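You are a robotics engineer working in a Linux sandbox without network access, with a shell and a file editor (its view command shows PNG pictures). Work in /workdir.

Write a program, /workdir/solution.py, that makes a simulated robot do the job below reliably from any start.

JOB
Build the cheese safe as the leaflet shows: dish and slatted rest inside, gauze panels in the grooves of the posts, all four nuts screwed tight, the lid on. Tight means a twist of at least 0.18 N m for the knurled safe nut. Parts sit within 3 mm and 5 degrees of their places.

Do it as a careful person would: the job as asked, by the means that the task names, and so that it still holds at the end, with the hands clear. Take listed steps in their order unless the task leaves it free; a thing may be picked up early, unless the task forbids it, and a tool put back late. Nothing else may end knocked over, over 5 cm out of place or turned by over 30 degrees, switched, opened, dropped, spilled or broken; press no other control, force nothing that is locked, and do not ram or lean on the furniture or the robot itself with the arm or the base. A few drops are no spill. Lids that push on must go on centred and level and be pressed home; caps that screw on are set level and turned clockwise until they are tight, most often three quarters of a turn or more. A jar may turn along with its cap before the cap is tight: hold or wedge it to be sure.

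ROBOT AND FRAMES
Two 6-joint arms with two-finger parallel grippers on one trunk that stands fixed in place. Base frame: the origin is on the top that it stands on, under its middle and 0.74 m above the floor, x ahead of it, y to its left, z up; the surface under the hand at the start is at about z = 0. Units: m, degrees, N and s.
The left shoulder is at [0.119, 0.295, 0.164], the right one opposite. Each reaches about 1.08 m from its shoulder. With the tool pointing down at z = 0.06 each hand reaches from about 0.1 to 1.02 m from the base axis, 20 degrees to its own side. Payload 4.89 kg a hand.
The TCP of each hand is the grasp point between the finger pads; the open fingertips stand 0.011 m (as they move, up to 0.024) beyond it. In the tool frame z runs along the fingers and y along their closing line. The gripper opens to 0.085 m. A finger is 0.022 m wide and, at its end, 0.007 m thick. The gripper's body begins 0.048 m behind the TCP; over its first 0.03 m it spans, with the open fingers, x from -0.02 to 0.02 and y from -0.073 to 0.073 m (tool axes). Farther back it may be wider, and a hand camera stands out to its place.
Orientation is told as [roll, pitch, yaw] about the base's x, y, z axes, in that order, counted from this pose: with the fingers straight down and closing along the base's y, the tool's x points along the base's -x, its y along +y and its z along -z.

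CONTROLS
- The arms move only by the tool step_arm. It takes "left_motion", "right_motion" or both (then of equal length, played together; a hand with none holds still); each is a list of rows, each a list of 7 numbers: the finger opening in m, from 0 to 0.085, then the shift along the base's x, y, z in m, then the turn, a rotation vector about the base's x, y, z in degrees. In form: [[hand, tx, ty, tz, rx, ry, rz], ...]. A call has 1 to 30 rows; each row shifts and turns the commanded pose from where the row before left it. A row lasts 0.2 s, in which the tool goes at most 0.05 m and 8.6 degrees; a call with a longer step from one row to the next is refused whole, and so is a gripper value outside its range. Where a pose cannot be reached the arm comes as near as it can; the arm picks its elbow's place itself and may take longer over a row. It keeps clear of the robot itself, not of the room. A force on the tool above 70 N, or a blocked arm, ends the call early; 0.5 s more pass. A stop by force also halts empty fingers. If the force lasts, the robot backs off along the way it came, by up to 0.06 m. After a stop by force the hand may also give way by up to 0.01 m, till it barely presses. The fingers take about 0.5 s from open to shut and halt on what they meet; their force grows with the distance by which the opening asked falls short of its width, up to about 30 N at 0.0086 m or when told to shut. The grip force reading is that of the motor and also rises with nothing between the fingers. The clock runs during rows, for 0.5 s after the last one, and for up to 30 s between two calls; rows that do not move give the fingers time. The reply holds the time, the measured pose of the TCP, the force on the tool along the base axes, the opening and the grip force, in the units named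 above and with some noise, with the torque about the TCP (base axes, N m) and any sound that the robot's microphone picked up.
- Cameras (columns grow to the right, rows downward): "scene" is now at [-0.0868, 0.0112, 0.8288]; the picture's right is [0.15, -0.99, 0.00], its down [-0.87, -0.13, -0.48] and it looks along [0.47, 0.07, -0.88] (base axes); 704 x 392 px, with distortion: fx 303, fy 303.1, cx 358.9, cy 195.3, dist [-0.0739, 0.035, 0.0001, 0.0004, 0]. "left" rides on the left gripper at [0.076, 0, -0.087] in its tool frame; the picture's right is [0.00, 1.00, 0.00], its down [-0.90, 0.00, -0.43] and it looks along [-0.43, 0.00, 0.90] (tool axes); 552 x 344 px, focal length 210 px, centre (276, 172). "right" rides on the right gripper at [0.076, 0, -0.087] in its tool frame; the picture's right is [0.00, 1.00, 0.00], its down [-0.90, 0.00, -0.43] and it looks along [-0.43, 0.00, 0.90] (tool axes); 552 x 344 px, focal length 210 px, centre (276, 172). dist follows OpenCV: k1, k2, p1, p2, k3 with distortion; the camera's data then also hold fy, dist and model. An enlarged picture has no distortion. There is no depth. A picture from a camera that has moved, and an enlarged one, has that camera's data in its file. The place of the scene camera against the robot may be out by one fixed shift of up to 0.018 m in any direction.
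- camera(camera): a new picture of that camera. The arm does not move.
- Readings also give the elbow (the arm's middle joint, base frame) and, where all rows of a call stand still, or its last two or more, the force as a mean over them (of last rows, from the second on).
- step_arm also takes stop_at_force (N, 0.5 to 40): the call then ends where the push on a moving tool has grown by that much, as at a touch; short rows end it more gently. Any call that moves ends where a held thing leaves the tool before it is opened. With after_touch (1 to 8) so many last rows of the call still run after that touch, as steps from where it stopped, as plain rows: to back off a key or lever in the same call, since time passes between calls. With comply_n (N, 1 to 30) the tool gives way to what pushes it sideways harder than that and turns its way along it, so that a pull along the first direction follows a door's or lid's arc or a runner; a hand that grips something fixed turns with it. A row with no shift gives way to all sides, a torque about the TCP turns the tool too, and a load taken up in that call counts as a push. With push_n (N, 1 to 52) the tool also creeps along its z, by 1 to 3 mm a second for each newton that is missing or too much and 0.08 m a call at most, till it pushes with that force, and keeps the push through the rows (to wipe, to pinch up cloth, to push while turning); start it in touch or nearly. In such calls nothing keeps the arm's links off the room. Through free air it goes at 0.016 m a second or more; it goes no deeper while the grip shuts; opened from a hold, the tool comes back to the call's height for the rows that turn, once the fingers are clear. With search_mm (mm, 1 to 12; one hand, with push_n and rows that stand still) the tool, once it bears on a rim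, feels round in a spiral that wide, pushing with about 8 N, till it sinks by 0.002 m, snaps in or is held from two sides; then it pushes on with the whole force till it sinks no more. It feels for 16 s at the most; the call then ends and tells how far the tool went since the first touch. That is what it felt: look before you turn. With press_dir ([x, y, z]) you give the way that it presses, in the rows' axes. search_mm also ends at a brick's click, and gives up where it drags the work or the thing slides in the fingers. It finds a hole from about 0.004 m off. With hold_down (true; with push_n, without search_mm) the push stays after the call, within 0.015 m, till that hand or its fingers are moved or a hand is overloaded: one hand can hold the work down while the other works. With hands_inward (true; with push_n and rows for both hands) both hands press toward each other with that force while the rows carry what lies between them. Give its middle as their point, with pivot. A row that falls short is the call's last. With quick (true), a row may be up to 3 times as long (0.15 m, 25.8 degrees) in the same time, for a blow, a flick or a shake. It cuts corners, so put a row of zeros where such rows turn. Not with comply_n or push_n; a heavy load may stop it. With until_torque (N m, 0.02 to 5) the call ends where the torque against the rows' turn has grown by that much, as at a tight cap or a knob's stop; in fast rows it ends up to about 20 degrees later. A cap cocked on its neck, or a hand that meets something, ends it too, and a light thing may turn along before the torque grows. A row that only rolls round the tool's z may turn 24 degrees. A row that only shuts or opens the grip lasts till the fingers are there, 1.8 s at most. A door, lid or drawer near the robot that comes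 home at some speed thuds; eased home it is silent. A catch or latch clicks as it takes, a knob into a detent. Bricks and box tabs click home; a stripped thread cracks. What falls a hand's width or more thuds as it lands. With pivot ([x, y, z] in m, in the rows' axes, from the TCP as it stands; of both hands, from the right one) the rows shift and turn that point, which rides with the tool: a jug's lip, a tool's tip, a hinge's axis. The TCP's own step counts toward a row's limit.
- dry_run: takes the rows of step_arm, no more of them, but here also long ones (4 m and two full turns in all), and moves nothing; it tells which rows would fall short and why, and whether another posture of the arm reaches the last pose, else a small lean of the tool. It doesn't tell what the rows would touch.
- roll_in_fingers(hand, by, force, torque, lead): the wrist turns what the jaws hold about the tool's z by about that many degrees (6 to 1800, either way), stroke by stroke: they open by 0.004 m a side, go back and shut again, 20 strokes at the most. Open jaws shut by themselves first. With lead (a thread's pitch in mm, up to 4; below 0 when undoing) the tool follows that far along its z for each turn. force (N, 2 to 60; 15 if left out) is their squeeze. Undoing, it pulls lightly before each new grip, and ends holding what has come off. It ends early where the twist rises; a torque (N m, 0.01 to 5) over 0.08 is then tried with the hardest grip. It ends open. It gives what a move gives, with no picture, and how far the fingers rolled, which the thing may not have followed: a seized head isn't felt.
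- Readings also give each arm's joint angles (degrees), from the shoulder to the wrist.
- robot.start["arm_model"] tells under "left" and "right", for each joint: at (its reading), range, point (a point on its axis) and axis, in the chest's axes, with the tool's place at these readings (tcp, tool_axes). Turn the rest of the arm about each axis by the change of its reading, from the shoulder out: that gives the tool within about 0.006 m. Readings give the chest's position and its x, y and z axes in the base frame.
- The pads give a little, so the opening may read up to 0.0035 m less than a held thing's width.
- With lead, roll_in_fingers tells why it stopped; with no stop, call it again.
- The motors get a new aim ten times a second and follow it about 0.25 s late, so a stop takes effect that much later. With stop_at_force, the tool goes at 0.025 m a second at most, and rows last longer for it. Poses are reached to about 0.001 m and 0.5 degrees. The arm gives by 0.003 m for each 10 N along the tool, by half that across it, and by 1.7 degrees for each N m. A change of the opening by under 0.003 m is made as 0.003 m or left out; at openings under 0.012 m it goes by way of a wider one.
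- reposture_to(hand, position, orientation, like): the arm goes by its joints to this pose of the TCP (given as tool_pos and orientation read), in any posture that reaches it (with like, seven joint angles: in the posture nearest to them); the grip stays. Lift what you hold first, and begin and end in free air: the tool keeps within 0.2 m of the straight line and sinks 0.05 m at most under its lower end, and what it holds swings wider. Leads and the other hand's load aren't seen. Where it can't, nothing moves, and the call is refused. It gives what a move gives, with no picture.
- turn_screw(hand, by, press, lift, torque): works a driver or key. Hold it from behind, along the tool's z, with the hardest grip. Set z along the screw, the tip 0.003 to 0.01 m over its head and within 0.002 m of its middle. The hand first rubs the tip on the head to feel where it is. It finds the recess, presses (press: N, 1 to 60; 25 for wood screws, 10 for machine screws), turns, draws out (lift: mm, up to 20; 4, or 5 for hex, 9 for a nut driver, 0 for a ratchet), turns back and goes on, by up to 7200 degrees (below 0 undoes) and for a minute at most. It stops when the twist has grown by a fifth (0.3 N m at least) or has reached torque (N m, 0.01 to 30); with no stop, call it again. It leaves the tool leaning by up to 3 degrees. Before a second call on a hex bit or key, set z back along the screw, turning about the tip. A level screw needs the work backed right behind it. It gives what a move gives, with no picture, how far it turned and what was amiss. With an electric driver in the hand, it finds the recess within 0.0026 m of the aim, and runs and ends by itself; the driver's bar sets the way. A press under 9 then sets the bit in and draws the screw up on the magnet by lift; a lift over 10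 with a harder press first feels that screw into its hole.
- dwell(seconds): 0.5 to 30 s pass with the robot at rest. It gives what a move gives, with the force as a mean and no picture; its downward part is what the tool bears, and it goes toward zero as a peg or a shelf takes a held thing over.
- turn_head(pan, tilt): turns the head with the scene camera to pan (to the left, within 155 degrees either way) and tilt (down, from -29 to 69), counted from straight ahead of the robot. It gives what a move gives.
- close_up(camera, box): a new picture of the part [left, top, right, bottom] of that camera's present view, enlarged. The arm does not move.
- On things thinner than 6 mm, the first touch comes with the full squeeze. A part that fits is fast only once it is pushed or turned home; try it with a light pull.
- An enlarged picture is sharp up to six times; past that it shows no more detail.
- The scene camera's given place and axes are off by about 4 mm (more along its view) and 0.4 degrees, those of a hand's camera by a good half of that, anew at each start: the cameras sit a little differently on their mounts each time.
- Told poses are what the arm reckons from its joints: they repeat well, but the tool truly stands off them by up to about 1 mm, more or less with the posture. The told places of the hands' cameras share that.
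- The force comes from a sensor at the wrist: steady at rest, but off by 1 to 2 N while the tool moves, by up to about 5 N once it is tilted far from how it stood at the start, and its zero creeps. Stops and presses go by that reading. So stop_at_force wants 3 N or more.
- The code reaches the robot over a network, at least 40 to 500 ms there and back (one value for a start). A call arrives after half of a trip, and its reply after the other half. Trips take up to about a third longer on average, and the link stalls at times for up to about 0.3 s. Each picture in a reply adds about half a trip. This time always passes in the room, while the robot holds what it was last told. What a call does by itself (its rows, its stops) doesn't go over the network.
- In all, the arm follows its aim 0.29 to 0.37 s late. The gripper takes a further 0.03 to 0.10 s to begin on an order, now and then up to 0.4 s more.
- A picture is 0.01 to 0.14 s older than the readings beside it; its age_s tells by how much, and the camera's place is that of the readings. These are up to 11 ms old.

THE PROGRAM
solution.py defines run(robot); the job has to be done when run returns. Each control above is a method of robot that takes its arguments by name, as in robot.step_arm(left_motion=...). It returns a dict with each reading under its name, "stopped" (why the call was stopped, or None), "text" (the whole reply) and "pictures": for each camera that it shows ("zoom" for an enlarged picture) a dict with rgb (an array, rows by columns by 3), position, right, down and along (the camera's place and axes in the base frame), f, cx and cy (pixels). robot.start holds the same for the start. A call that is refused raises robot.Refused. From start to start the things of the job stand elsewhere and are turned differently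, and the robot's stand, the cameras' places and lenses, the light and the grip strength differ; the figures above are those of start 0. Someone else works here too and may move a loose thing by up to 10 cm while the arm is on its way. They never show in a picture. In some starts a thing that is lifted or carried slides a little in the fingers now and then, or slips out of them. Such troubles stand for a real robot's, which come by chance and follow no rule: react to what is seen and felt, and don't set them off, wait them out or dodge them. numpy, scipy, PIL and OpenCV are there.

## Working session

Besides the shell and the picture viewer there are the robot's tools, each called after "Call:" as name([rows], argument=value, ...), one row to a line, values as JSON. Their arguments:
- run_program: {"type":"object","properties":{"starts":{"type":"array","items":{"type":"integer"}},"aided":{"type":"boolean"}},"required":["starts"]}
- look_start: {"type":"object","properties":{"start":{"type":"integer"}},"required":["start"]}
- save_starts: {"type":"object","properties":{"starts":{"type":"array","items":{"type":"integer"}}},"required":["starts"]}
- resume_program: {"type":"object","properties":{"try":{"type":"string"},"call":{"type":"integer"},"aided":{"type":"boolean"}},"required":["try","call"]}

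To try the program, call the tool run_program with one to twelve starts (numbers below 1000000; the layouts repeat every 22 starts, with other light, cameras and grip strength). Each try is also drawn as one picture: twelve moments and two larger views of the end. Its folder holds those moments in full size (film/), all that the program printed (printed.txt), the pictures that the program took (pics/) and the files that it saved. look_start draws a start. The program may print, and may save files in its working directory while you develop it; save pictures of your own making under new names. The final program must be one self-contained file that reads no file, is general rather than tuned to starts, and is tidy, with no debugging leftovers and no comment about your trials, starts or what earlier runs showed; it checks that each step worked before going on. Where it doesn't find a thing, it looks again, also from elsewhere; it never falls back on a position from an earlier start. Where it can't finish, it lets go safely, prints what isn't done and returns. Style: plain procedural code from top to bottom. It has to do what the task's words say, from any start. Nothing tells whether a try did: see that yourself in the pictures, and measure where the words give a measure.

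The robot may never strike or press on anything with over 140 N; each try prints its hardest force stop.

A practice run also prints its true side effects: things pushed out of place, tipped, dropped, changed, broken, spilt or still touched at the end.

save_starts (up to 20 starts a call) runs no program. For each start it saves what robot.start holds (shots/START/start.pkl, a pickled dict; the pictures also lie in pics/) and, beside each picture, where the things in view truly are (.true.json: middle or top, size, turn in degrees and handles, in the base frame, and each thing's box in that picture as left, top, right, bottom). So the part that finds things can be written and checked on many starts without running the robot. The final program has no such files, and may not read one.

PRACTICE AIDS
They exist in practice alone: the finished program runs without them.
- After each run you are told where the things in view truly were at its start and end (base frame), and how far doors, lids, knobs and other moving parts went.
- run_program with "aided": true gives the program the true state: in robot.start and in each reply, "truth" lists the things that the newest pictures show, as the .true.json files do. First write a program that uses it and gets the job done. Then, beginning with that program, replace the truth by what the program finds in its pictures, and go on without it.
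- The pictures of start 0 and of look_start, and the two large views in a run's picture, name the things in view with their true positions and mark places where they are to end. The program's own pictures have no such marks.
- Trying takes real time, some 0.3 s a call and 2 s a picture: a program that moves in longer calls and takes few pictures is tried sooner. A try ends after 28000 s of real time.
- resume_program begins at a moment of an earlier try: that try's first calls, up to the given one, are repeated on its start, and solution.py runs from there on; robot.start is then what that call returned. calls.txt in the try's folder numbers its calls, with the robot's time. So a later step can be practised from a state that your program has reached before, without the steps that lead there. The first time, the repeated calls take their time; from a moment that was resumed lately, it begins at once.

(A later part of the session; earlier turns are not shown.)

```bash
cd /workdir && cat src/g_steps.py src/z_run.py
```

```text
# ---------------------------------------------------------------- getting ready

def note_rack(rack):
    note("rack", "stand", rack)
    for k, (kind, T) in enumerate(RACK):
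        note("%s %d" % (kind, k), kind, rack @ T)


def look_round():
    """Finds the base and both trays, and notes what the arms must keep off."""
    for hand in HANDS:
        straighten(hand)
        send(hand, line(tool(hand), raised(tool(hand), 0.39 - tool(hand)[2, 3])), still=0)
    pic = survey("right", ("safe", "frame", "lid"), (0.08, 0.5, -0.45, 0.25))
    tray = things["frame"]["pose"][:3, 3] * (1, 1, 0) - 0.056 * X
    note("tray", "tray", pose(tray))
    note("leaflet", "leaflet", pose(tray + (0.16, -0.075, 0)))
    note("furniture", "beyond", pose(tray + (0.335, 0.335, 0)))
    note_cloth(pic)
    for k, place in enumerate(brass_spots(pic, area_round(tray, 0.33))):
        note("nut %d" % k, "nut", pose(place * (1, 1, 0)))
    pic = survey("left", ("rack",), (0.15, 0.55, 0.15, 0.6))
    note_rack(things["rack"]["pose"])
    for name in ("rest", "dish"):
        spot("left", name, pic, area_round(things["rack"]["pose"][:3, 3] + 0.1 * X, 0.35))


def sliding_way(grasp, goal):
    """The clearest way along which the right hand can slide the base to the goal, and how much room it has."""
    start, best = things["safe"]["pose"], (-1.0, None)
    now["held"]["right"] = {"name": "safe", "pose": inverse(grasp), "width": 0.043}
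    for share, turned in ((0.5, 0.5), (0.7, 0.0), (0.25, 0.0), (0.25, 1.0), (0.0, 0.0)):
        place = start[:3, 3] + (goal - start)[:3, 3] * (share, 1, 0)
        between = pose(place, turn(turned * wrap(yaw_of(goal) - yaw_of(start)) * Z) @ start[:3, :3])
        way = line(start @ grasp, between @ grasp, 0.012, 4.0) + line(between @ grasp, goal @ grasp, 0.012, 4.0)
        rooms = np.minimum([clearance("right", [T], 0.044, ["table"]) for T in [start @ grasp] + way], 0.015)
        best = max(best, (rooms.min() - min(rooms[0], 0) + 0.1 * rooms.mean(), way), key=lambda b: b[0])
    now["held"]["right"] = None
    return best


def draw_base_out():
    """Slides the base to the site."""
    for _ in range(4):
        base = things["safe"]["pose"]
        goal = pose(site() + base[2, 3] * Z, yaw=90 + 180 * np.round((yaw_of(base) - 90) / 180))
        if apart(base, goal)[0] < 0.03 and apart(base, goal)[1] < 15:
            return
        options = []
        for side in (1, -1):
            for yaw in (90, -90):
                grasp = pose((side * 0.0412, 0, 0.038), pointing(yaw))
                if cramp("right", base @ grasp, 0.044, 0.15, ["safe"]) < 0.5:
                    options.append((sliding_way(grasp, goal)[0] - abs(posture("right", base @ grasp)["roll"]) / 1e5, grasp))
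        room, grasp = max(options, key=lambda option: option[0], default=(-1, None))
        log("drag room", room)
        if room < -0.004:
            raise Trouble("there is no room to slide the base out")
        set_grip("right", 0.047)
        travel("right", raised(base @ grasp, 0.15))
        if measure("right", "safe", 0.002):
            base = things["safe"]["pose"]
            send("right", line(tool("right"), raised(base @ grasp, 0.14)), still=0)
            if creep("right", raised(base @ grasp, 0.01), 0.005, 6.0):
                creep("right", raised(base @ grasp, -0.0005))
                log("in slot", show(inverse(base) @ tool("right")), state("right"))
                if tool("right")[2, 3] < base[2, 3] + 0.04:
                    set_grip("right", 0.0)
                    grasp = inverse(base) @ tool("right")
                    if opening("right") > 0.038:
                        send("right", sliding_way(grasp, goal)[1] or [], stop_at_force=25.0)
                        things["safe"]["pose"] = tool("right") @ inverse(grasp)
                    set_grip("right", 0.046)
            send("right", line(tool("right"), raised(tool("right"), 0.19 - tool("right")[2, 3]), 0.02))
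        if not measure("right", "safe", 0.003):
            locate("safe", "safe", things["safe"]["pose"][:3, 3])
    raise Trouble("the base could not be slid out")


def prepare(hand, names):
    """Calibrates a hand's camera, and corrects the poses of the things that it has found before."""
    work_with(hand)
    try:
        calibrate(hand)
    except Trouble as trouble:
        log("TROUBLE", trouble)
        locate("safe", "safe", things["safe"]["pose"][:3, 3])
        calibrate(hand)
    for name in names:
        if name in things:
            pics = [now["first seen"].pop(name)]
            things[name]["pose"], _ = fit(name, things[name]["pose"], pics, (0.004,) * 3 + (0.3,) * 3, ignore=list(things))
            log("refit", name, show(things[name]["pose"]), "%.2f" % _)


def get_ready():
    look_round()
    prepare("right", ("frame", "lid"))
    draw_base_out()
    prepare("left", ("rack", "rest"))
    note_rack(things["rack"]["pose"])
    now["first seen"].clear()  # dev


# ---------------------------------------------------------------- the steps of the leaflet

# For each kind, in the leaflet's order: the hand that sets it in, its places in the safe, its turns that are all
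# the same there, and the heights over its place at which it enters something.
STEPS = {
    "dish": ("left", [pose(SEAT * Z)], ANY_WAY, [0.005]),
    "rest": ("left", [pose(SEAT * Z)], (0, 180), [0.005]),
    "post": ("left", [pose((x, y, SEAT), yaw=yaw) for (x, y), yaw in zip(CORNERS, (180, 270, 0, 90))], (0,), [0.144, 0.121, 0.005]),
    "long": ("left", [pose((0, y, PANEL_SEAT)) for y in (-0.062, 0.062)], (0, 180), [0.11]),
    "short": ("left", [pose((x, 0, PANEL_SEAT), yaw=90) for x in (-0.095, 0.095)], (0, 180), [0.11]),
    "frame": ("right", [pose(0.131 * Z)], (0, 180), [0.028, 0.004]),
    "nut": ("right", [pose((x, y, 0.143 + NUT_REST)) for x, y in CORNERS], ANY_WAY, [0.016 - NUT_REST]),
    "lid": ("right", [pose(0.135 * Z)], (0, 180), [0.008]),
}


def free_places(kind):
    _, places, turns, _ = STEPS[kind]
    return [place @ pose(yaw=yaw) for place in places for yaw in turns
            if all(other != kind or apart(place, taken)[0] > 0.01 for other, taken in now["built"].values())]


def take_for(name, places, rise):
    """Takes a part with a hand that can bring it to one of these places. Returns that hand and the place's number."""
    kind = things[name]["kind"]
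    for hand in (STEPS[kind][0], OTHER[STEPS[kind][0]]):
        work_with(hand)
        set_grip(hand, GRIPS[kind][3])
        grasp = plan_grasp(hand, name, places, rise) if places else None
        if grasp is not None:
            reach_for(hand, name, grasp)
            take_up(hand, name, grasp)
            return hand, best_place(hand, kind, grasp, places, rise)[1]
    return None, None


def restack(name):
    """Sets a part that cannot go straight into the safe down anew on free ground, as near upright as the hand can turn it."""
    kind = things[name]["kind"]
    for landings in landings_of(kind):
        places = spare_places(name, landings)
        hand, number = take_for(name, places, 0.04)
        if hand:
            return put_down(hand, [places[number]] + sorted(places, key=lambda place: apart(place, places[number])[1]))
    for hand in HANDS if kind in PANELS else ():
        work_with(hand)
        if scoop(hand, name):
            return put_down(hand)
    if not things.pop("cloth", None):
        raise Stuck("no hand can take the %s" % name)


def set_in(name):
    """Takes a part from where it lies and sets it into a free place of the safe. Returns that place, or None."""
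    kind = things[name]["kind"]
    places, entries = free_places(kind), STEPS[kind][3]
    hand, number = take_for(name, [things["safe"]["pose"] @ place for place in places], entries[0] + 0.03)
    if hand is None:
        return restack(name)
    place = places[number]
    for _ in range(6 if kind in PANELS else 3):
        line_up(hand, place, entries[0] + 0.014)
        checkpoint(name + " lined up", place=place)
        if lower(hand, place, entries):
            if kind == "lid":
                creep(hand, aim(hand, place, -0.008), 0.001, 12.0)
            let_go(hand)
            return place if sits_in(hand, name, place) else None
        creep(hand, aim(hand, place, entries[0] + 0.02), 0.005, 20.0)
    raise Trouble("the %s did not go in" % name)


def regain(name):
    """After a mishap: frees the hand and finds the safe again. Returns the part's place if it has ended up in one."""
    hand = now["working"]
    if now["held"][hand]:
        lift_clear(hand)
        put_down(hand)
    set_grip(hand, 0.04)
    lift_clear(hand)
    if not (look_at(hand, middle_of("safe", things["safe"]["pose"]), 0.3, ignore=["safe", name]) and measure(hand, "safe", 0.004)):
        locate("safe", "safe", things["safe"]["pose"][:3, 3])
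    last = inverse(things["safe"]["pose"]) @ things[name]["pose"]
    place = min(free_places(things[name]["kind"]), key=lambda place: np.dot(apart(place, last), (1, 1e-4)))
    return place if np.hypot(*(place - last)[:2, 3]) < 0.015 and sits_in(now["working"], name, place) else None


def find_again(name):
    """Looks for a part anew: if it has not been carried far, first where it last rested."""
    kind, last = things[name]["kind"], things[name]["pose"]
    note(name, kind, things[name].get("from", last))
    if np.hypot(*(things[name]["pose"] - last)[:2, 3]) > 0.04 or not confirm(now["working"], name):
        locate(name, kind, middle_of(kind, last))


def next_part(kind, passed=()):
    """The name of the next loose part of a kind, with its pose known."""
    hand = STEPS[kind][0]
    work_with(hand)
    for name in sorted((name for name in things if things[name]["kind"] == kind), key=lambda name: things[name]["pose"][:2, 3] @ (-0.3, 1)):
        if name in things and name not in passed and (kind not in ROUND or confirm(hand, name)):
            return name
    if passed:
        return None
    name = "%s %d" % (kind, 10 + len(now["built"]))
    locate(name, kind, things["rack"]["pose"][:3, 3] + 0.23 * X if hand == "left" else things["tray"]["pose"][:3, 3] - 0.2 * X)
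    return name


def install(kind):
    """Sets one part of a kind into the safe, starting anew from wherever it is when something goes wrong."""
    now.update(leeway=0.0, missed=0, deadline=now["reply"]["clock"] + PATIENCE)
    name, passed = next_part(kind), []
    while in_time():
        try:
            place = set_in(name)
        except Stuck:
            log("STUCK", name, show(things[name]["pose"]))
            checkpoint("stuck " + name)
            passed.append(name)
            name = next_part(kind, passed)
            if name is None:
                if not give_leeway():
                    raise
                name, passed = passed[0], []
            continue
        except Trouble as trouble:
            log("TROUBLE", trouble)
            checkpoint("trouble " + name)
            now["missed"] += isinstance(trouble, Missed)
            place = regain(name)
        if place is not None:
            build_in(name, screw_tight(now["working"], name, place) if kind == "nut" else place)
            checkpoint(name + " done")
            return
        find_again(name)
    raise Trouble("the %s could not be set in" % name)


def finish():
    """Puts back what is still held and takes both hands clear."""
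    for hand in sorted(HANDS, key=lambda hand: hand != now["working"]):
        try:
            if now["held"][hand]:
                lift_clear(hand)
                put_down(hand)
            if "rack" in things:
                park(hand)
        except (Trouble, now["robot"].Refused) as trouble:
            print("The %s hand could not be cleared: %s." % (hand, trouble))


def run(robot):
    robot = Counting(robot)  # dev
    begin(robot)
    to_do = [kind for kind, (_, places, _, _) in STEPS.items() for _ in places]
    try:
        get_ready()
        checkpoint("ready")
        while to_do:
            install(to_do[0])
            to_do.pop(0)
        print("The cheese safe is built.")
    except (Trouble, robot.Refused) as trouble:
        log(traceback.format_exc())
        checkpoint("failed")
        print("Stopped because %s. Not yet in place: %s." % (trouble, ", ".join(to_do)))
    finish()
```

```bash
cd /workdir && cat src/e_find.py src/b_shapes.py
```

```text
# ---------------------------------------------------------------- looking

TABLE = (0.0, 0.75, -0.6, 0.72)
GOOD = 0.36

# For each kind: the height that it usually stands at, how far it may then lean, and the turns that look different.
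STANDS = {
    "safe": (0.0, 0.15, range(0, 180, 3)), "dish": (0.004, 10.0, [0]), "rest": (0.004, 4.0, range(0, 180, 4)),
    "post": (TRAY_TOP, 1.0, range(0, 360, 10)), "long": (TRAY_TOP, 1.0, range(0, 180, 3)),
    "short": (TRAY_TOP, 1.0, range(0, 180, 3)), "frame": (0.018, 0.5, range(0, 180, 3)),
    "lid": (TRAY_TOP, 1.0, range(0, 180, 3)), "nut": (0.004, 6.0, [0]), "rack": (0.0, 0.15, range(0, 360, 3)),
}


def angle_between(a, b):
    return np.degrees(np.arccos(np.clip(unit(a) @ unit(b), -1, 1)))


def view_is_free(hand, T, target, ignore):
    eye = (T @ CAMERA)[:3, 3]
    arms = [p for p in (posture(hand, T), posture(OTHER[hand], tool(OTHER[hand]))) if p]
    spheres = np.vstack([np.vstack(arm_spheres(p)) for p in arms] + [moved(tool(OTHER[hand]), hand_spheres(OPEN))])
    others = solids_of([name for name in things if name not in ignore])
    return sphere_gap(beads(target, eye, 0.01, 12)[:-3], spheres) > 0 and not hidden(eye, target[None], others)[0]


def look_at(hand, target, distance, earlier=(), ignore=(), face=None):
    """Brings a hand's camera to where it sees the target: from another side than in the earlier pictures, and a face not edge-on."""
    roll, options = posture(hand, tool(hand))["roll"], []
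    for farther, lean, yaw in itertools.product((0, 0.05), (10, -12, 34, 52), range(-180, 180, 20)):
        T = viewpoint(target, distance + farther, yaw, lean)
        p, ray = posture(hand, T), (T @ CAMERA)[:3, 3] - target
        if p and all(angle_between(ray, camera_of(pic)[:3, 3] - target) > 21 for pic in earlier):
            cost = abs(p["roll"] - roll) / 120 + abs(p["roll"]) / 300 + abs(lean - 10) / 40 + 30 * farther
            edge_on = 0.0 if face is None else max(0.35 - abs(unit(ray) @ face), 0)
            options.append((cost + 6 * edge_on + 5 * (not view_is_free(hand, T, target, ignore)), T))
    for _, T in sorted(options, key=lambda option: option[0]):
        way = clearance(hand, [T]) > 0.015 and route(hand, T)
        if way and is_taken(hand, way):
            return send(hand, way)
    return False


def fits(kind, T, pics, slack, ignore=(), **options):
    """The part's pose in the pictures and how sure that is, which is less where the colour is not the part's."""
    T, share = fit(kind, T, pics, slack, ignore=ignore, **options)
    colour = max(colour_share(kind, T, pic, ignore) for pic in pics)
    log("   fit", kind, show(T), "share %.2f" % share, now.get("weak"), "colour %.2f" % colour, "zoom %.1f" % (pics[-1]["f"] / FOCAL))
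    return T, share * min(0.6 + 0.7 * colour, 1.0)


def slack_of(kind, shift, lean):
    """How far the pose of a part that stands about upright may be off."""
    spin = 0.001 if kind in ROUND else min(np.degrees(shift / np.abs(SHAPES[kind]["points"][:, 0]).max()), 6)
    return shift, shift, min(shift, 0.0006 + 0.0006 * lean), lean, 0.1 if kind in PANELS else lean, spin


def measure(hand, name, shift):
    """Fits a thing in a close picture near its known pose. Returns the picture, or None when the thing is not there."""
    kind, T = things[name]["kind"], things[name]["pose"]
    pic = picture(hand, bounds(kind, T, 0.004 + 2 * shift))
    slack = slack_of(kind, shift, 0.7 if kind in ROUND else STANDS[kind][1]) if tilt_of(T) < 5 else (0.0012,) * 3 + (0.7,) * 3
    T, share = fits(kind, T, [pic], slack, [name], axes=T[:3, :3])
    if share < GOOD:
        return None
    things[name]["pose"] = T
    return pic


def spot(hand, kind, pic, area):
    """Searches an area of a picture for an upright thing and checks the best matches in close pictures."""
    height, lean, yaws = STANDS[kind]
    slack = (0.003,) * 3 + slack_of(kind, 0.003, lean)[3:]
    matches = [fits(kind, T, [pic], slack) for T in search(kind, pic, area, pose(height * Z), yaws)]
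    for T, share in sorted(matches, key=lambda match: -match[1]):
        if share > 0.7 * GOOD:
            close = picture(hand, bounds(kind, T, 0.012))
            T, share = fits(kind, T, [close], slack)
            if share > GOOD + 0.05:
                now["first seen"][kind] = close
                return note(kind, kind, T)


def area_round(place, radius):
    return (max(place[0] - radius, TABLE[0]), min(place[0] + radius, TABLE[1]),
            max(place[1] - radius, TABLE[2]), min(place[1] + radius, TABLE[3]))


def two_views(hand, name, kind, place, radius, distance, face=None):
    """Pictures a place from two sides."""
    corners, pics = place + (radius + 0.8 * size_of(kind)) * np.array(list(itertools.product((-1, 1), (-1, 1), (-0.3, 0.3)))), []
    for _ in range(2):
        if look_at(hand, place, distance, pics, [name], face):
            pics.append(picture(hand, corners))
    return pics


def look_alikes(kind, T):
    """A pose of a part, and the other poses that are easily taken for it."""
    middle = pose(middle_of(kind, np.eye(4)))
    spins = {"post": [90 * Z, 180 * Z, 270 * Z], "short": [90 * Y], "dish": [180 * X]}.get(kind, [])
    poses = [T] + [T @ middle @ pose(R=turn(spin)) @ inverse(middle) for spin in spins]
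    if kind == "nut":
        poses.append(T @ NUT_TURNED_OVER)
        poses += [pose(middle_of(kind, T), turn(yaw * Z) @ turn(90 * Y)) @ inverse(middle) for yaw in range(0, 360, 30)]
    return poses


def identify(name, kind, pics, starts):
    """The likeliest pose of a part near these first guesses, any way up, and how sure that is."""
    apart_from = [other for other in things if other not in (name, "cloth", "furniture") and not (things[other]["kind"] == kind == "nut")]
    options, others = [], solids_of(apart_from)
    for T in starts:
        if kind == "nut" and len(options) > 2 and max(option[1] for option in options) > 0.56:
            break
        for shift, lean in ((0.003, 7) if kind == "nut" else (0.002, 5), (0.002, 2)):
            T, share = fits(kind, T, pics, (shift,) * 3 + (lean,) * 3, [name])
        gap = solid_gap(moved(T, part_spheres(kind)), others)
        share *= gap > -0.03
        log("option", show(T), "%.2f gap %.1f" % (share, gap * 1e3))
        options.append((share - 25 * np.clip(abs(gap), 0.0015, 0.005), share, T))
    _, share, T = max(options, key=lambda option: option[0])
    if kind in OVERTURNS and T[2, 2] < 0:
        T = T @ OVERTURNS[kind]
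    if kind in ROUND:
        T[:3, :3] = turn(np.degrees(np.arctan2(T[1, 2], T[0, 2])) * Z) @ turn(tilt_of(T) * Y)
    if tilt_of(T) < (18 if kind in ROUND else 4):
        level = pose(middle_of(kind, T), yaw=yaw_of(T)) @ pose(-middle_of(kind, np.eye(4)))
        level, level_share = fits(kind, level, pics, (0.002,) * 3 + (0.01, 0.01, 1), [name])
        T, share = (level, level_share) if level_share > share - 0.04 else (T, share)
    log("inspected", name, len(pics), show(T), "%.2f" % share, "hunt", now["hunt"].round(2))
    built = [middle_of(kind, things["safe"]["pose"] @ there) for other, there in now["built"].values() if other == kind]
    return T, share * all(np.linalg.norm(middle_of(kind, T) - middle) > 0.015 for middle in built)


def confirm(hand, name):
    """Looks closely at a thing that is thought to lie at its noted place, and forgets it when it is not there."""
    kind, T = things[name]["kind"], things[name]["pose"]
    for _ in range(2):
        place, share = middle_of(kind, T), 0.0
        pics = two_views(hand, name, kind, place, 0.02, 0.135 + 1.3 * size_of(kind), T[:3, 1] if kind in PANELS else None)
        keep_pics(name, pics, now.get("keep"), place, 0.02)  # dev
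        if pics:
            noted = [T @ pose(R=turn(lean * X)) for lean in ((0, -7, 7) if kind in PANELS else (0,))]
            T, share = identify(name, kind, pics, noted + look_alikes(kind, hunt(kind, pics, place, 0.02, [name])[0]))
        if not 0.8 * GOOD < share < 0.55 or np.linalg.norm(middle_of(kind, T) - place) < 0.02:
            break
    if share < GOOD + 0.06:
        del things[name]
        return False
    for other in [n for n in things if things[n]["kind"] == kind and np.linalg.norm(middle_of(kind, things[n]["pose"]) - middle_of(kind, T)) < 0.015]:
        del things[other]
    note(name, kind, T)
    return True


def guesses(name, kind, pics, place):
    """Poses round a place at which these pictures may show a part, the likeliest first."""
    spots = [spot for pic in pics for spot in brass_spots(pic, area_round(place, 0.2))] if kind == "nut" else []
    log("spots", np.round(spots, 3).tolist())
    twice = [(a + b) / 2 for a, b in itertools.combinations(spots, 2) if np.linalg.norm(a - b) < 0.02]
    once = [a for a in spots if all(np.linalg.norm(a - b) > 0.02 for b in twice)]
    keep_pics(name, pics, now.get("keep"), place, 0.13)  # dev
    hunted = [identify(name, kind, pics, look_alikes(kind, T)[:4]) for T in hunt(kind, pics, place, 0.13, [name])] if pics else []
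    likely = [T for T, share in sorted(hunted, key=lambda match: -match[1])[:2] if share > 0.8 * GOOD]
    return [pose(spot * (1, 1, 0)) for spot in twice] + likely + [pose(spot * (1, 1, 0)) for spot in once[:2]]


def locate(name, kind, near):
    """Looks for a thing round a place, and then over the table in ever wider circles."""
    things.pop(name, None)
    near = np.array([near[0], near[1], 0.03])
    cells = [np.array([x, y, 0.03]) for x in (0.12, 0.32, 0.52) for y in np.arange(-0.48, 0.7, 0.2)]
    cells = [cell for cell in sorted(cells, key=lambda cell: np.linalg.norm(cell - near)) if np.linalg.norm(cell - near) < 0.5]
    for place in [near] + cells:
        if not in_time():
            break
        if now["working"] is None or SIDE[now["working"]] * place[1] < -0.12 and not any(now["held"].values()):
            work_with("left" if place[1] > 0 else "right")
        for T in guesses(name, kind, two_views(now["working"], name, kind, place, 0.13, 0.33), place):
            note(name, kind, T)
            if confirm(now["working"], name):
                return
    raise Trouble("the %s was not found" % name)


def lookout(hand, target):
    """A high tool pose from which the camera sees the target, with the arm's first joint as it stands."""
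    wrist = now["foot"][hand] + turn(posture(hand, tool(hand))["pan"] * Z) @ (0.38, -SIDE[hand] * OFFSET, 0.63)
    R = DOWN
    for _ in range(4):
        eye = wrist + R @ (CAMERA[:3, 3] + WRIST * Z)
        R = swing(DOWN @ CAMERA[:3, :3] @ unit([0, -0.25, 1]), unit(target - eye)) @ DOWN
    return pose(wrist + WRIST * R[:, 2], R)


def survey(hand, wanted, area):
    """Looks over an area from above, without swinging the shoulder across things that are not yet known."""
    middle = np.array([area[0] + area[1], area[2] + area[3], 0.06]) / 2
    for offset in ((0, 0, 0), (-0.12, 0, 0), (0.12, 0, 0), (0, 0.15, 0), (0, -0.15, 0)):
        send(hand, arc(hand, tool(hand), lookout(hand, middle + offset)) or [])
        pic = picture(hand)
        for name in wanted:
            if name not in things:
                spot(hand, name, pic, area)
        if all(name in things for name in wanted):
            return pic
    raise Trouble("the %s was not found" % " and the ".join(name for name in wanted if name not in things))


def note_cloth(pic):
    """Notes a heap of blue cloth as a hill of cylinders, so that the arms keep off it."""
    cell = 0.004
    grid, uv, shown = ground_grid(pic, TABLE[:2] + (TABLE[2] - 0.15, 0.0), 0.02, cell)
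    mask = np.uint8((sample(likeness(pic, "blue"), uv) > 0.15) & shown)
    count, labels, sizes, _ = cv2.connectedComponentsWithStats(cv2.morphologyEx(mask, cv2.MORPH_CLOSE, np.ones((5, 5))))
    heaps = [k for k in range(1, count) if sizes[k, 4] * cell ** 2 > 0.008]
    if not heaps:
        return
    rim = max(cv2.findContours(np.uint8(labels == max(heaps, key=lambda k: sizes[k, 4])), cv2.RETR_EXTERNAL, cv2.CHAIN_APPROX_NONE)[0], key=len)
    depth = cv2.distanceTransform(cv2.drawContours(0 * mask, [rim], 0, 1, -1), cv2.DIST_L2, 5) * cell
    solids = []
    for inset, height in ((0.004, 0.03), (0.025, 0.065), (0.045, 0.10), (0.06, 0.13)):
        left = depth - inset
        for _ in range(6 if inset < 0.01 else 2):
            i, j = np.unravel_index(left.argmax(), left.shape)
            if left[i, j] > 0.004:
                solids.append(cylinder(*grid[i, j, :2], left[i, j], 0, height))
                left = cv2.circle(left, (int(j), int(i)), int(left[i, j] / cell), 0, -1)
    SHAPES["cloth"] = shape(solids)
    note("cloth", "cloth", np.eye(4))


def brass_spots(pic, area):
    """The middles of the nut-sized brass patches that a picture shows in the area, but for those of known things."""
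    cell = 0.0015
    grid, uv, shown = ground_grid(pic, area, 0.013, cell)
    brass = np.float32((sample(likeness(pic, "brass") - likeness(pic, "wood"), uv) > 0.1) & shown)
    disc = cv2.getStructuringElement(cv2.MORPH_ELLIPSE, (17, 17))
    filled, spots = cv2.filter2D(brass, -1, disc / disc.sum()), []
    while filled.max() > 0.35 and len(spots) < 8:
        i, j = np.unravel_index(filled.argmax(), filled.shape)
        near = np.linalg.norm(grid - grid[i, j], axis=2) < 0.018
        spots.append(grid[near & (brass > 0)].mean(0))
        filled[np.linalg.norm(grid - spots[-1], axis=2) < 0.023] = 0
    known = solids_of([name for name in things if things[name]["kind"] in ("nut", "safe")])
    return [spot for spot in spots if not hidden(camera_of(pic)[:3, 3], spot[None], known)[0]]


def calibrate(hand):
    """Finds how the camera sits on its hand, from views of the base with the hand rolled, and from a touch on it."""
    above, pics = things["safe"]["pose"][:3, 3] + 0.25 * Z, []
    pan = posture(hand, pose(above, DOWN))["pan"]
    for roll in (-120, 120, 0):
        T = pose(above, pointing(pan + roll))
        way = route(hand, T)
        if way:
            travel(hand, T, way)
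            pic = picture(hand, bounds("safe", things["safe"]["pose"], 0.012))
            seen, share = fits("safe", things["safe"]["pose"], [pic], (0.004,) * 3 + (0.3, 0.3, 2.0), ["safe"])
            if share > GOOD:
                things["safe"]["pose"] = seen
                pics.append(pic)
    if len(pics) < 2:
        raise Trouble("the %s camera has no good view of the base" % hand)
    base, _ = fits("safe", things["safe"]["pose"], pics, (0.003, 0.003, 0.002, 0.1, 0.1, 1.0), ["safe"], calibrate=True)
    things["safe"]["pose"] = base
    touches = [base @ pose((0.042 * side, 0, BASE_TOP + tip_reach(0)), pointing(yaw)) for side in (1, -1) for yaw in (90, -90)]
    touch = max(touches, key=lambda T: min(clearance(hand, [raised(T, h) for h in (0.01, 0.08, 0.15)], 0.0), 0.012) - apart(T, tool(hand))[1] / 1e5)
    set_grip(hand, 0.0)
    travel(hand, raised(touch, 0.018))
    if creep(hand, raised(touch, -0.015)):
        raise Trouble("the %s hand did not feel the base" % hand)
    error = tool(hand)[2, 3] - touch[2, 3]
    send(hand, line(tool(hand), raised(touch, 0.15), 0.03), still=0)
    if abs(error) > 0.014:
        raise Trouble("the %s hand felt the base at a wrong height" % hand)
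    things["safe"]["pose"] = raised(base, error)
    now["mount"][hand] = inverse(CAMERA) @ pose(-error * Z) @ CAMERA @ now["mount"][hand]
    log("mount", hand, show(now["mount"][hand]), len(pics), "touch error %.1f" % (error * 1e3), show(things["safe"]["pose"]))


# ---------------------------------------------------------------- the parts of the kit
# A part's origin is the middle of its underside. Its solids are boxes and upright cylinders; its
# edges are what the cameras fit: straight lines, level rings, and the outlines of round barrels.

BASE_TOP, SEAT, PANEL_SEAT, ROD_TOP = 0.020, 0.015, 0.021, 0.159
CORNERS = [(0.095, 0.062), (-0.095, 0.062), (-0.095, -0.062), (0.095, -0.062)]
POST_H, PANEL_H, FRAME_H, NUT_H, DISH_H, REST_H = 0.116, 0.109, 0.012, 0.017, 0.019, 0.044
LID_PLUG, TRAY_TOP = 0.009, 0.008
PITCH, NUT_REST, STROKE, TWISTS = 0.001, 0.0053, 310.0, (0.28, 0.28, 0.25, 0.22, 0.21)
PANELS, ROUND = ("long", "short"), ("dish", "nut")


def box(x, y, hx, hy, z0, z1):
    return [x, y, (z0 + z1) / 2, hx, hy, (z1 - z0) / 2, 0]


def cylinder(x, y, radius, z0, z1):
    return [x, y, (z0 + z1) / 2, radius, radius, (z1 - z0) / 2, 1]


def outline(points):
    return [(points[i - 1], points[i]) for i in range(len(points))]


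def rectangle(x, y, hx, hy, z):
    return outline([(x + a * hx, y + b * hy, z) for a, b in ((1, 1), (-1, 1), (-1, -1), (1, -1))])


def box_edges(x, y, hx, hy, z0, z1):
    uprights = [((x + a * hx, y + b * hy, z0), (x + a * hx, y + b * hy, z1)) for a in (-1, 1) for b in (-1, 1)]
    return rectangle(x, y, hx, hy, z0) + rectangle(x, y, hx, hy, z1) + uprights


def skin(solids, count=160):
    """Points scattered over the faces of these solids."""
    chance = np.random.default_rng(0)
    solids = np.array(solids, float)
    areas = solids[:, [4, 3, 3]] * solids[:, [5, 5, 4]] * (1, 1, 3)
    which, axis = np.divmod(chance.choice(areas.size, count, p=areas.ravel() / areas.sum()), 3)
    local = chance.uniform(-0.8, 0.8, (count, 3))
    local[np.arange(count), axis] = chance.choice((-1, 1), count)
    is_round = solids[which, 6] > 0
    local[is_round, :2] = unit(local[is_round, :2]) * np.where(axis[is_round] == 2, 0.65, 1.0)[:, None]
    return solids[which, :3] + local * solids[which, 3:6]


def shape(solids, lines=(), rings=(), barrels=(), spacing=0.003, colour=None, painted=None):
    points, tangents = [np.zeros((0, 3))], [np.zeros((0, 3))]
    for a, b in lines:
        a, b = np.array(a), np.array(b)
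        length = np.linalg.norm(b - a)
        count = int(np.clip(length / spacing, 3, 24))
        margin = min(0.0015 / length, 0.3)
        points.append(a + np.linspace(margin, 1 - margin, count)[:, None] * (b - a))
        tangents.append(np.tile(unit(b - a), (count, 1)))
    for x, y, radius, z in rings:
        a = np.linspace(0, 2 * np.pi, int(np.clip(2 * np.pi * radius / spacing, 16, 48)), endpoint=False)
        points.append(np.c_[x + radius * np.cos(a), y + radius * np.sin(a), 0 * a + z])
        tangents.append(np.c_[-np.sin(a), np.cos(a), 0 * a])
    return {"solids": np.array(solids, float), "points": np.vstack(points), "tangents": np.vstack(tangents),
            "barrels": list(barrels), "colour": colour, "faces": skin(painted or solids)}


def merged(parts):
    """One shape of several parts that stand square to each other; the first of them gives its colour."""
    solids, points, tangents, barrels, faces = [], [], [], [], []
    for kind, T in parts:
        model = SHAPES[kind]
        sizes = model["solids"][:, [4, 3, 5, 6] if abs(T[0, 1]) > 0.7 else [3, 4, 5, 6]]
        solids.append(np.c_[apply(T, model["solids"][:, :3]), sizes])
        points.append(apply(T, model["points"]))
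        tangents.append(model["tangents"] @ T[:3, :3].T)
        barrels += [(x + T[0, 3], y + T[1, 3], r, z0 + T[2, 3], z1 + T[2, 3]) for x, y, r, z0, z1 in model["barrels"]]
        if model["colour"] == SHAPES[parts[0][0]]["colour"]:
            faces.append(apply(T, model["faces"]))
    return {"solids": np.vstack(solids), "points": np.vstack(points), "tangents": np.vstack(tangents),
            "barrels": barrels, "colour": SHAPES[parts[0][0]]["colour"], "faces": np.vstack(faces)}


def base_shape():
    lines = rectangle(0, 0, 0.1148, 0.0818, BASE_TOP - 0.0003)
    for x, y in CORNERS:
        lines += rectangle(x, y, 0.0126, 0.0126, BASE_TOP)
    for x in (-0.068, 0.068):
        lines += rectangle(x, 0, 0.0055, 0.0446, BASE_TOP)
    rods = [cylinder(x, y, 0.003, SEAT, ROD_TOP) for x, y in CORNERS]
    plate = [box(0, 0, 0.115, 0.082, 0, BASE_TOP)]
    return shape(plate + rods, lines, [(0, 0, 0.0216, BASE_TOP)], [(x, y, 0.003, 0.10, 0.153) for x, y in CORNERS],
                 spacing=0.004, colour="wood", painted=plate)


def dish_shape():
    rims = [cylinder(radius * np.cos(a), radius * np.sin(a), 0.0008, z, z + 0.0005)
            for a in np.arange(24) * np.pi / 12 for radius, z in ((0.0196, DISH_H - 0.0005), (0.016, 0))]
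    return shape([cylinder(0, 0, 0.021, 0, DISH_H)], rings=[(0, 0, 0.0208, DISH_H - 0.0003), (0, 0, 0.0177, DISH_H), (0, 0, 0.0205, 0.001)],
                 barrels=[(0, 0, 0.021, 0.003, 0.016)], spacing=0.002, colour="white", painted=rims)


def rest_shape():
    solids, lines = [], []
    for y in (0, -0.036, 0.036):
        solids.append(box(0, y, 0.078, 0.009, 0.036, REST_H))
        lines += box_edges(0, y, 0.0778, 0.0089, 0.0362, REST_H - 0.0002)
    for x in (-0.068, 0.068):
        solids.append(box(x, 0, 0.005, 0.044, 0, 0.036))
        lines += box_edges(x, 0, 0.0049, 0.0438, 0.0002, 0.0358)
    return shape(solids, lines, spacing=0.004, colour="wood")


def post_shape():
    """The grooves face along +x and +y."""
    w, g, d = 0.0118, 0.0035, 0.007
    plan = [(-w, -w), (w, -w), (w, -g), (d, -g), (d, g), (w, g), (w, w), (g, w), (g, d), (-g, d), (-g, w), (-w, w)]
    lines = outline([(x, y, POST_H - 0.0003) for x, y in plan])
    lines += [(a, b) for a, b in outline([(x, y, 0.0003) for x, y in plan]) if w in np.abs(np.add(a, b) / 2)]
    lines += [((x, y, 0.002), (x, y, POST_H - 0.002)) for x, y in plan if w in (abs(x), abs(y))]
    return shape([box(0, 0, 0.012, 0.012, 0, POST_H)], lines, [(0, 0, 0.0036, POST_H)], spacing=0.0015, colour="wood")


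def panel_shape(length):
    h, stile, rail = length / 2, 0.016, 0.014
    lines = box_edges(0, 0, h - 0.0002, 0.003, 0.0002, PANEL_H - 0.0002)
    for y in (-0.003, 0.003):
        lines += outline([(h - stile, y, rail), (stile - h, y, rail), (stile - h, y, PANEL_H - rail), (h - stile, y, PANEL_H - rail)])
    bars = [box(s * (h - stile / 2), 0, stile / 2, 0.003, 0, PANEL_H) for s in (-1, 1)]
    bars += [box(0, 0, h, 0.003, z, z + rail) for z in (0, PANEL_H - rail)]
    return shape([box(0, 0, h, 0.003, 0, PANEL_H)], lines, colour="green", painted=bars)


def frame_shape():
    solids = [box(0, y, 0.113, 0.0175, 0, FRAME_H) for y in (-0.0625, 0.0625)]
    solids += [box(x, 0, 0.019, 0.045, 0, FRAME_H) for x in (-0.094, 0.094)]
    lines = box_edges(0, 0, 0.1128, 0.0798, 0.0002, FRAME_H - 0.0002) + box_edges(0, 0, 0.075, 0.045, 0, FRAME_H)
    return shape(solids, lines, [(x, y, 0.0036, FRAME_H) for x, y in CORNERS], spacing=0.004, colour="wood")


def nut_shape():
    rings = [(0.0124, NUT_H), (0.0131, 0.0159), (0.0131, 0.0055), (0.0085, 0), (0.0043, NUT_H), (0.0043, 0)]
    nut = shape([cylinder(0, 0, 0.0133, 0.005, NUT_H), cylinder(0, 0, 0.0085, 0, 0.005)], rings=[(0, 0, *ring) for ring in rings],
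                barrels=[(0, 0, 0.0134, 0.0065, 0.015), (0, 0, 0.0085, 0.0008, 0.0035)], spacing=0.0015, colour="brass")
    nut["knurls"] = [(0.0134 * np.cos(a), 0.0134 * np.sin(a), z) for a in np.arange(16) * np.pi / 8 for z in (0.009, 0.013)]
    return nut


def lid_shape():
    plate, plug = box(0, 0, 0.081, 0.051, LID_PLUG, 0.014), box(0, 0, 0.074, 0.044, 0, LID_PLUG)
    knob = [cylinder(0, 0, 0.013, 0.028, 0.044), cylinder(0, 0, 0.008, 0.014, 0.028)]
    return shape([plate, plug] + knob, box_edges(0, 0, 0.0808, 0.0508, LID_PLUG + 0.0002, 0.0138), [(0, 0, 0.011, 0.014)],
                 [(0, 0, 0.013, 0.030, 0.040)], spacing=0.004, colour="green", painted=[plate])


SHAPES = {
    "base": base_shape(), "dish": dish_shape(), "rest": rest_shape(), "post": post_shape(), "long": panel_shape(0.175),
    "short": panel_shape(0.109), "frame": frame_shape(), "nut": nut_shape(), "lid": lid_shape(),
    "tray": shape([box(0, 0, 0.14, 0.135, 0, TRAY_TOP)]),
    "leaflet": shape([box(0.025 * k, 0, 0.0125, 0.22, 0, 0.036 * (k + 1)) for k in range(8)]),
    "beyond": shape([box(x + 0.25, y - 0.6, 0.25, 0.6, 0.1, 0.155) for x, y in ((0, 0.25), (0.015, 0.32), (0.04, 0.41), (0.075, 0.6))]),
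    "table": shape([box(0.35, 0, 0.6, 1.0, -0.1, 0)]),
    "mast": shape([cylinder(0, 0, 0.075, 0, 0.9)]),
}

# The parts that are the same when they are turned over, and that turn.
OVERTURNS = {"post": pose(POST_H * Z, turn(180 * unit(X + Y))), "long": pose(PANEL_H * Z, turn(180 * X)),
             "short": pose(PANEL_H * Z, turn(180 * X)), "frame": pose(FRAME_H * Z, turn(180 * X))}
NUT_TURNED_OVER = pose((NUT_H + 0.005) * Z, turn(180 * X))

# How the panels and posts stand in their rack.
RACK = [("long", pose((x, 0, TRAY_TOP), yaw=90)) for x in (0.045, 0.11)]
RACK += [("short", pose((-0.025, y, TRAY_TOP), yaw=90)) for y in (-0.069, 0.069)]
RACK += [("post", pose((-0.105, y, TRAY_TOP), yaw=90)) for y in (-0.099, -0.033, 0.033, 0.099)]
SHAPES["rack"] = merged(RACK)
SHAPES["stand"] = shape([*SHAPES["tray"]["solids"]]
                        + [box(T[0, 3] + x, T[1, 3], 0.003, 0.035, 0, 0.018) for _, T in RACK[:4] for x in (-0.0066, 0.0066)]
                        + [box(-0.105 + x, 0, 0.0027, 0.122, 0, 0.02) for x in (-0.0153, 0.0153)]
                        + [box(-0.105, y, 0.018, 0.02, 0, 0.02) for y in (-0.066, 0, 0.066)])


def note(name, kind, T):
    things[name] = {"kind": kind, "pose": T}
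```

```bash
cd /workdir; ls exp; cat exp/drop.py; cat exp/p3.py; cat build.sh
```

```text
run 038: full batch 254-265 dev build, started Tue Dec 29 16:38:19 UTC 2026
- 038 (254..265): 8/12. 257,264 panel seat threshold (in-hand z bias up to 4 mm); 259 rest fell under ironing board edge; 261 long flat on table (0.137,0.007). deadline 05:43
a1.py
c1.py
d1.py
devlog.py
drop.py
f1.py
f2.py
f3.py
fine.py
n1.py
n2.py
n3.py
p1.py
p2.py
p3.py
r1.py
s1.py
survey0.py
survey1.py
t1.py
# practice harness: lets parts fall on purpose to exercise the recovery
RNG = [None]
LEFT = {}
WORD = {"post": "post", "nut": "nut", "long": "long", "short": "short", "dish": "dish", "rest": "rest", "lid": "lid", "frame": "frame"}
HOME = {}
NEAR = [0.55]
_line_up, _locate = line_up, locate
def drop(hand, goal):
    rng, held = RNG[0], now["held"][hand]
    name = held["name"]; way = None
    HOME[name] = things[name]["from"]
    if rng.random() < NEAR[0]:
        G = shifted(HOME[name], (rng.normal() * 0.001, rng.normal() * 0.001, rng.uniform(0.025, 0.16))) @ inverse(held["pose"])
        way = clearance(hand, [G]) > 0 and route(hand, G)
    if not way:
        way = route(hand, goal) or detour(hand, goal) or [tool(hand)] * 3
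        way = way[:max(2, int(len(way) * rng.uniform(0.15, 0.9)))]
    rows = rows_for(hand, way)
    for r in rows[-1:]: r[0] = opening(hand) + 0.006
    rows.append([rows[-1][0], 0, 0, 0, 0, 0, 0])
    for i in range(0, len(rows), 30): take_in(now["robot"].step_arm(**{hand + "_motion": rows[i:i + 30]}))
    now["held"][hand] = None; now["grip"][hand] = rows[-1][0]
    log("DROPPED", name, show(things[name]["pose"]))
    raise Trouble("dropped")
class Done(Exception): pass
FAKE = set()
def line_up(hand, place, height):
    name = now["held"][hand]["name"]; kind = things[name]["kind"]
    LEFT.setdefault(name, DROPS.get(kind, 0))
    if LEFT[name] > 0:
        LEFT[name] -= 1
        drop(hand, aim(hand, place, height + 0.012))
    if kind in FAKE:
        put_down(hand); raise Done()
    _line_up(hand, place, height)
def locate(name, kind, near):
    try: _locate(name, kind, near)
    finally:
        m = middle_of(kind, things[name]["pose"]) if name in things else near
        L = sorted([t for t in now.get("truth") or [] if WORD.get(kind, "base") in t["name"]], key=lambda t: np.linalg.norm(np.array(t["centre"]) - m))
        log("LOCATED" if name in things else "LOST", name, np.round(m, 3), "tilt %.0f" % (tilt_of(things[name]["pose"]) if name in things else -1), "TRUE", [(t["centre"], t["yaw"], t["tilt"]) for t in L[:1]])
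def attempt(kind):
    try: install(kind)
    except Done: log("FAKE DONE", kind)
    except Trouble as t:
        log("GAVE UP", kind, t); checkpoint("gave up")
        for h in HANDS:
            if now["held"][h]: lift_clear(h); put_down(h)
TRIES = 16
def start(robot):
    robot = Counting(robot); begin(robot); now["keep"] = True
    RNG[0] = np.random.default_rng(int(abs(robot.start["left_tool_pos"][0] + robot.start["right_tool_pos"][1]) * 1e4))
    get_ready(); checkpoint("ready")
DROPS = {}
LIMIT = 640
_set_in = set_in
def set_in(name):
    if now["reply"]["clock"] > LIMIT: raise Done()
    if things[name]["kind"] not in PANELS and LEFT.get(name) == 0 and tilt_of(things[name]["pose"]) < 5: raise Done()
    return _set_in(name)
def flip(kind):
    rng = RNG[0]; name = next_part(kind)
    for tilt in (122, 115, 105):
        places = [raised(p, 0.03) for p in spare_places(name, [turn(s * tilt * Y) for s in (1, -1)])]
        hand, k = take_for(name, places, 0.02)
        if hand: break
    else:
        log("NO FLIP", kind); return
    travel(hand, places[k] @ inverse(now["held"][hand]["pose"]))
    now["held"][hand] = None; set_grip(hand, opening(hand) + 0.01)
    log("DROPPED flipped", tilt, name, show(things[name]["pose"]))
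    regain(name); find_again(name)
    for n in [n for n in things if things[n]["kind"] == kind and n != name]: ASIDE[n] = 1
    LEFT[name] = 0; FIRST[:] = [name]
    attempt(kind); ASIDE.clear()
ASIDE, FIRST = {}, []
_next_part = next_part
def next_part(kind, passed=()):
    if FIRST: return FIRST.pop()
    if passed and ASIDE: return None
    return _next_part(kind, passed)
def run(robot):
    def body():
        start(robot); rng = RNG[0]
        FAKE.update(STEPS)
        items = ["flip nut", str(rng.choice(["flip dish", "flip dish", "flip rest", "frame", "lid"])), str(rng.choice(["long", "long", "short"])), "frame", "lid", "flip nut"]
        for item in items:
            if now["reply"]["clock"] > LIMIT - 110: break
            log("MODE", item); LEFT.clear(); DROPS.clear(); now.update(leeway=0.0, missed=0)
            try:
                if item[:4] == "flip": flip(item[5:])
                else:
                    DROPS[item] = 1; NEAR[0] = 0.9 if item in PANELS else 0.4; attempt(item)
            except Exception as t:
                log("HARNESS", traceback.format_exc())
                for h in HANDS:
                    if now["held"][h]: lift_clear(h); put_down(h)
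    guarded(body)
#!/bin/bash
# usage: build.sh [experiment file]; with CP=path/to/cp.pkl the state is embedded as BLOB. Without arguments: final file.
cat src/[a-y]_*.py > core0.py
cat core0.py exp/devlog.py | sed 's/^LOG = open("log.txt", "w")/import sys; LOG = sys.stdout/' > core.py
if [ -n "$1" ]; then
  cat core0.py exp/devlog.py "$@" > solution.py
  if [ -n "$CP" ]; then python3 -c "
import sys,base64,zlib
print('BLOB = %r' % base64.b64encode(zlib.compress(open('$CP','rb').read())))" >> solution.py; fi
else cat core0.py src/z_run.py | grep -v -E '^\s*(log|checkpoint)\(|# dev$' > solution.py; fi
python3 -m py_compile solution.py
```

```bash
cd /workdir && cat exp/devlog.py; cat fake.py; cat t36.py
```

```text
import pickle, base64, zlib, time, traceback
LOG = open("log.txt", "w")
T0 = time.time()
def log(*a):
    print("%6.1f" % now["reply"].get("clock", 0), *a, *(["wall %.0f cpu %.0f" % (time.time() - T0, time.process_time())] if a[0] == "CHECKPOINT" else []), file=LOG, flush=True)
def show(T):
    return "[%.1f %.1f %.1f | %.1f %.1f %.1f]" % (*(T[:3, 3] * 1e3), *Rotation.from_matrix(T[:3, :3]).as_euler("xyz", degrees=True))
def state(h):
    r = now["reply"]
    return "tool %s F %s T %s w %.4f g %.0f" % (show(tool(h) @ pose(R=DOWN)), r[h + "_force"], r[h + "_torque"], r[h + "_grip_width"], r[h + "_grasp_force"])
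class Counting:
    def __init__(s, r, n=0): s.r, s.n, s.start, s.Refused = r, n, r.start, r.Refused
    def __getattr__(s, k):
        def f(**kw):
            s.n += 1
            out = getattr(s.r, k)(**kw)
            s.last = out
            if k in ('camera', 'close_up') and out.get('truth') is not None: now['truth'] = out['truth']
            return out
        return f
def checkpoint(label, **extra):
    n = now["robot"].n
    log("CHECKPOINT", label, "call", n)
    pickle.dump(dict(things=things, now={k: v for k, v in now.items() if k not in ("robot", "reply")}, reply={k: v for k, v in now["reply"].items() if k != "pictures"}, cloth=SHAPES.get("cloth"), extra=extra, n=n), open("cp_%d.pkl" % n, "wb"))
def restore(robot, blob):
    d = pickle.loads(zlib.decompress(base64.b64decode(blob)))
    things.clear(); things.update(d["things"]); now.clear(); now.update(d["now"]); now.update(robot=Counting(robot, d["n"]), reply=d["reply"])
    if d["cloth"]: SHAPES["cloth"] = d["cloth"]
    SHAPES["safe"] = merged([("base", np.eye(4)), *now["built"].values()])
    return d["extra"]
def guarded(f):
    try: f()
    except Exception as e:
        log(traceback.format_exc()); print("FAILED", repr(e)); checkpoint("failed")
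KEPT = [0]
def keep_pics(name, pics, force=False, place=None, radius=None):
    if not (force or name[:4] in ("long", "shor", "stuc")): return
    KEPT[0] += 1
    out = []
    for pic in pics:
        q = {k: v for k, v in pic.items() if k not in ("log", "blurred", "tints")}
        q["jpg"] = cv2.imencode(".jpg", np.clip(np.exp(pic["log"]) - 8 + 0.5, 0, 255).astype(np.uint8)[:, :, ::-1], [1, 95])[1]
        out.append(q)
    f = "k_%03d_%s.pkl" % (KEPT[0], name.replace(" ", ""))
    pickle.dump(dict(pics=out, things=things, now={k: v for k, v in now.items() if k not in ("robot", "reply")}, reply={k: v for k, v in now["reply"].items() if k != "pictures"}, cloth=SHAPES.get("cloth"), extra=name, place=place, radius=radius, truth=now.get("truth")), open(f, "wb"))
    log("kept", f)
"""kinematic fake robot for code-path tests: exec's solution.py with vision stubbed"""
import sys, pickle, re, numpy as np, time
from scipy.spatial.transform import Rotation
def load(cp):
    G={'__name__':'sol'}; src=open('/workdir/solution.py').read().replace('LOG = open("log.txt", "w")','import sys; LOG = sys.stdout')
    exec(compile(src,'solution.py','exec'),G)
    d=pickle.load(open(cp,'rb')); now=G['now']; things=G['things']
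    things.update(d['things']); now.update(d['now']); now['reply']=dict(d['reply'])
    now.setdefault('missed',0); now.setdefault('chance',np.random.default_rng(0)); now.setdefault('leeway',0.)
    if d['cloth']: G['SHAPES']['cloth']=d['cloth']
    G['SHAPES']['safe']=G['merged']([('base',np.eye(4)),*now['built'].values()])
    class R:
        n=0
        class Refused(Exception): pass
        def dry_run(s,**k): return {'text':'ok'}
        def step_arm(s,**k):
            r=dict(now['reply']); r['stopped']=None
            for h in ('left','right'):
                rows=k.get(h+'_motion')
                if rows is None: continue
                assert 0<len(rows)<=30,len(rows)
                p=np.array(r[h+'_tool_pos'],float); Q=Rotation.from_euler('xyz',r[h+'_orientation'],degrees=True)
                for row in rows:
                    assert np.linalg.norm(row[1:4])<=0.0501 and (np.linalg.norm(row[4:])<=8.61 or 'until_torque' in k or len(rows)==15),row
                    p=p+row[1:4]; Q=Rotation.from_rotvec(row[4:],degrees=True)*Q
                w=rows[-1][0]
                if w==0:
                    near=min((t for t in things.values() if t['kind'] in G['GRIPS']),key=lambda t:np.linalg.norm(G['middle_of'](t['kind'],t['pose'])-p)-0.8*G['size_of'](t['kind']))
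                    w=G['GRIPS'][near['kind']][2] if not now['held'][h] else now['held'][h]['width']
                r[h+'_tool_pos']=p.tolist(); r[h+'_orientation']=Q.as_euler('xyz',degrees=True).tolist(); r[h+'_grip_width']=w
                r['clock']+=0.2*len(rows)+0.7
            return r
    now['robot']=R()
    G['measure']=lambda *a,**k: True
    G['confirm']=lambda hand,name: True
    G['checkpoint']=lambda *a,**k: None
    G['_locate']=lambda *a: None
    return G
from fake import *
import glob,io,contextlib,warnings,traceback
warnings.filterwarnings('ignore')
from multiprocessing import Pool
def job(d):
    buf=io.StringIO(); t=time.time(); out=[]
    G=load(sorted(glob.glob(d+'/cp_*'),key=lambda f:int(f.split('_')[-1][:-4]))[0]); globals().update({k:v for k,v in G.items() if k[:2]!='__'})
    G['measure_held']=lambda h:None; G['sight_corner']=lambda *a:None; G['sits_in']=lambda *a:True
    def st(hand,name,place):
        seat=raised(place,-NUT_REST); round_nut(hand,seat,STROKE/2); send(hand,line(tool(hand),raised(tool(hand),.025))); return seat
    G['screw_tight']=st
    for kind,(_,places,_,_) in STEPS.items():
        for _ in places:
            if not any(t['kind']==kind for t in things.values()): out.append(kind+':none'); continue
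            buf=io.StringIO()
            with contextlib.redirect_stdout(buf):
                try: install(kind)
                except Exception as e: print('TROUBLE',repr(e),traceback.format_exc()[-300:])
            o=buf.getvalue()
            out.append(kind[0]+':'+'/'.join(re.findall(r'cost ([\d.]+)',o))+('L' if 'LEEWAY' in o else '')+''.join(re.findall(r'TROUBLE.*|STUCK',o)))
    with contextlib.redirect_stdout(buf): finish()
    return d[-12:],*out,'cpu %.0f'%(time.time()-t)
if __name__=='__main__':
    with Pool(2) as p:
        for r in p.imap(job,sys.argv[1:]): print(*r,flush=True)
```

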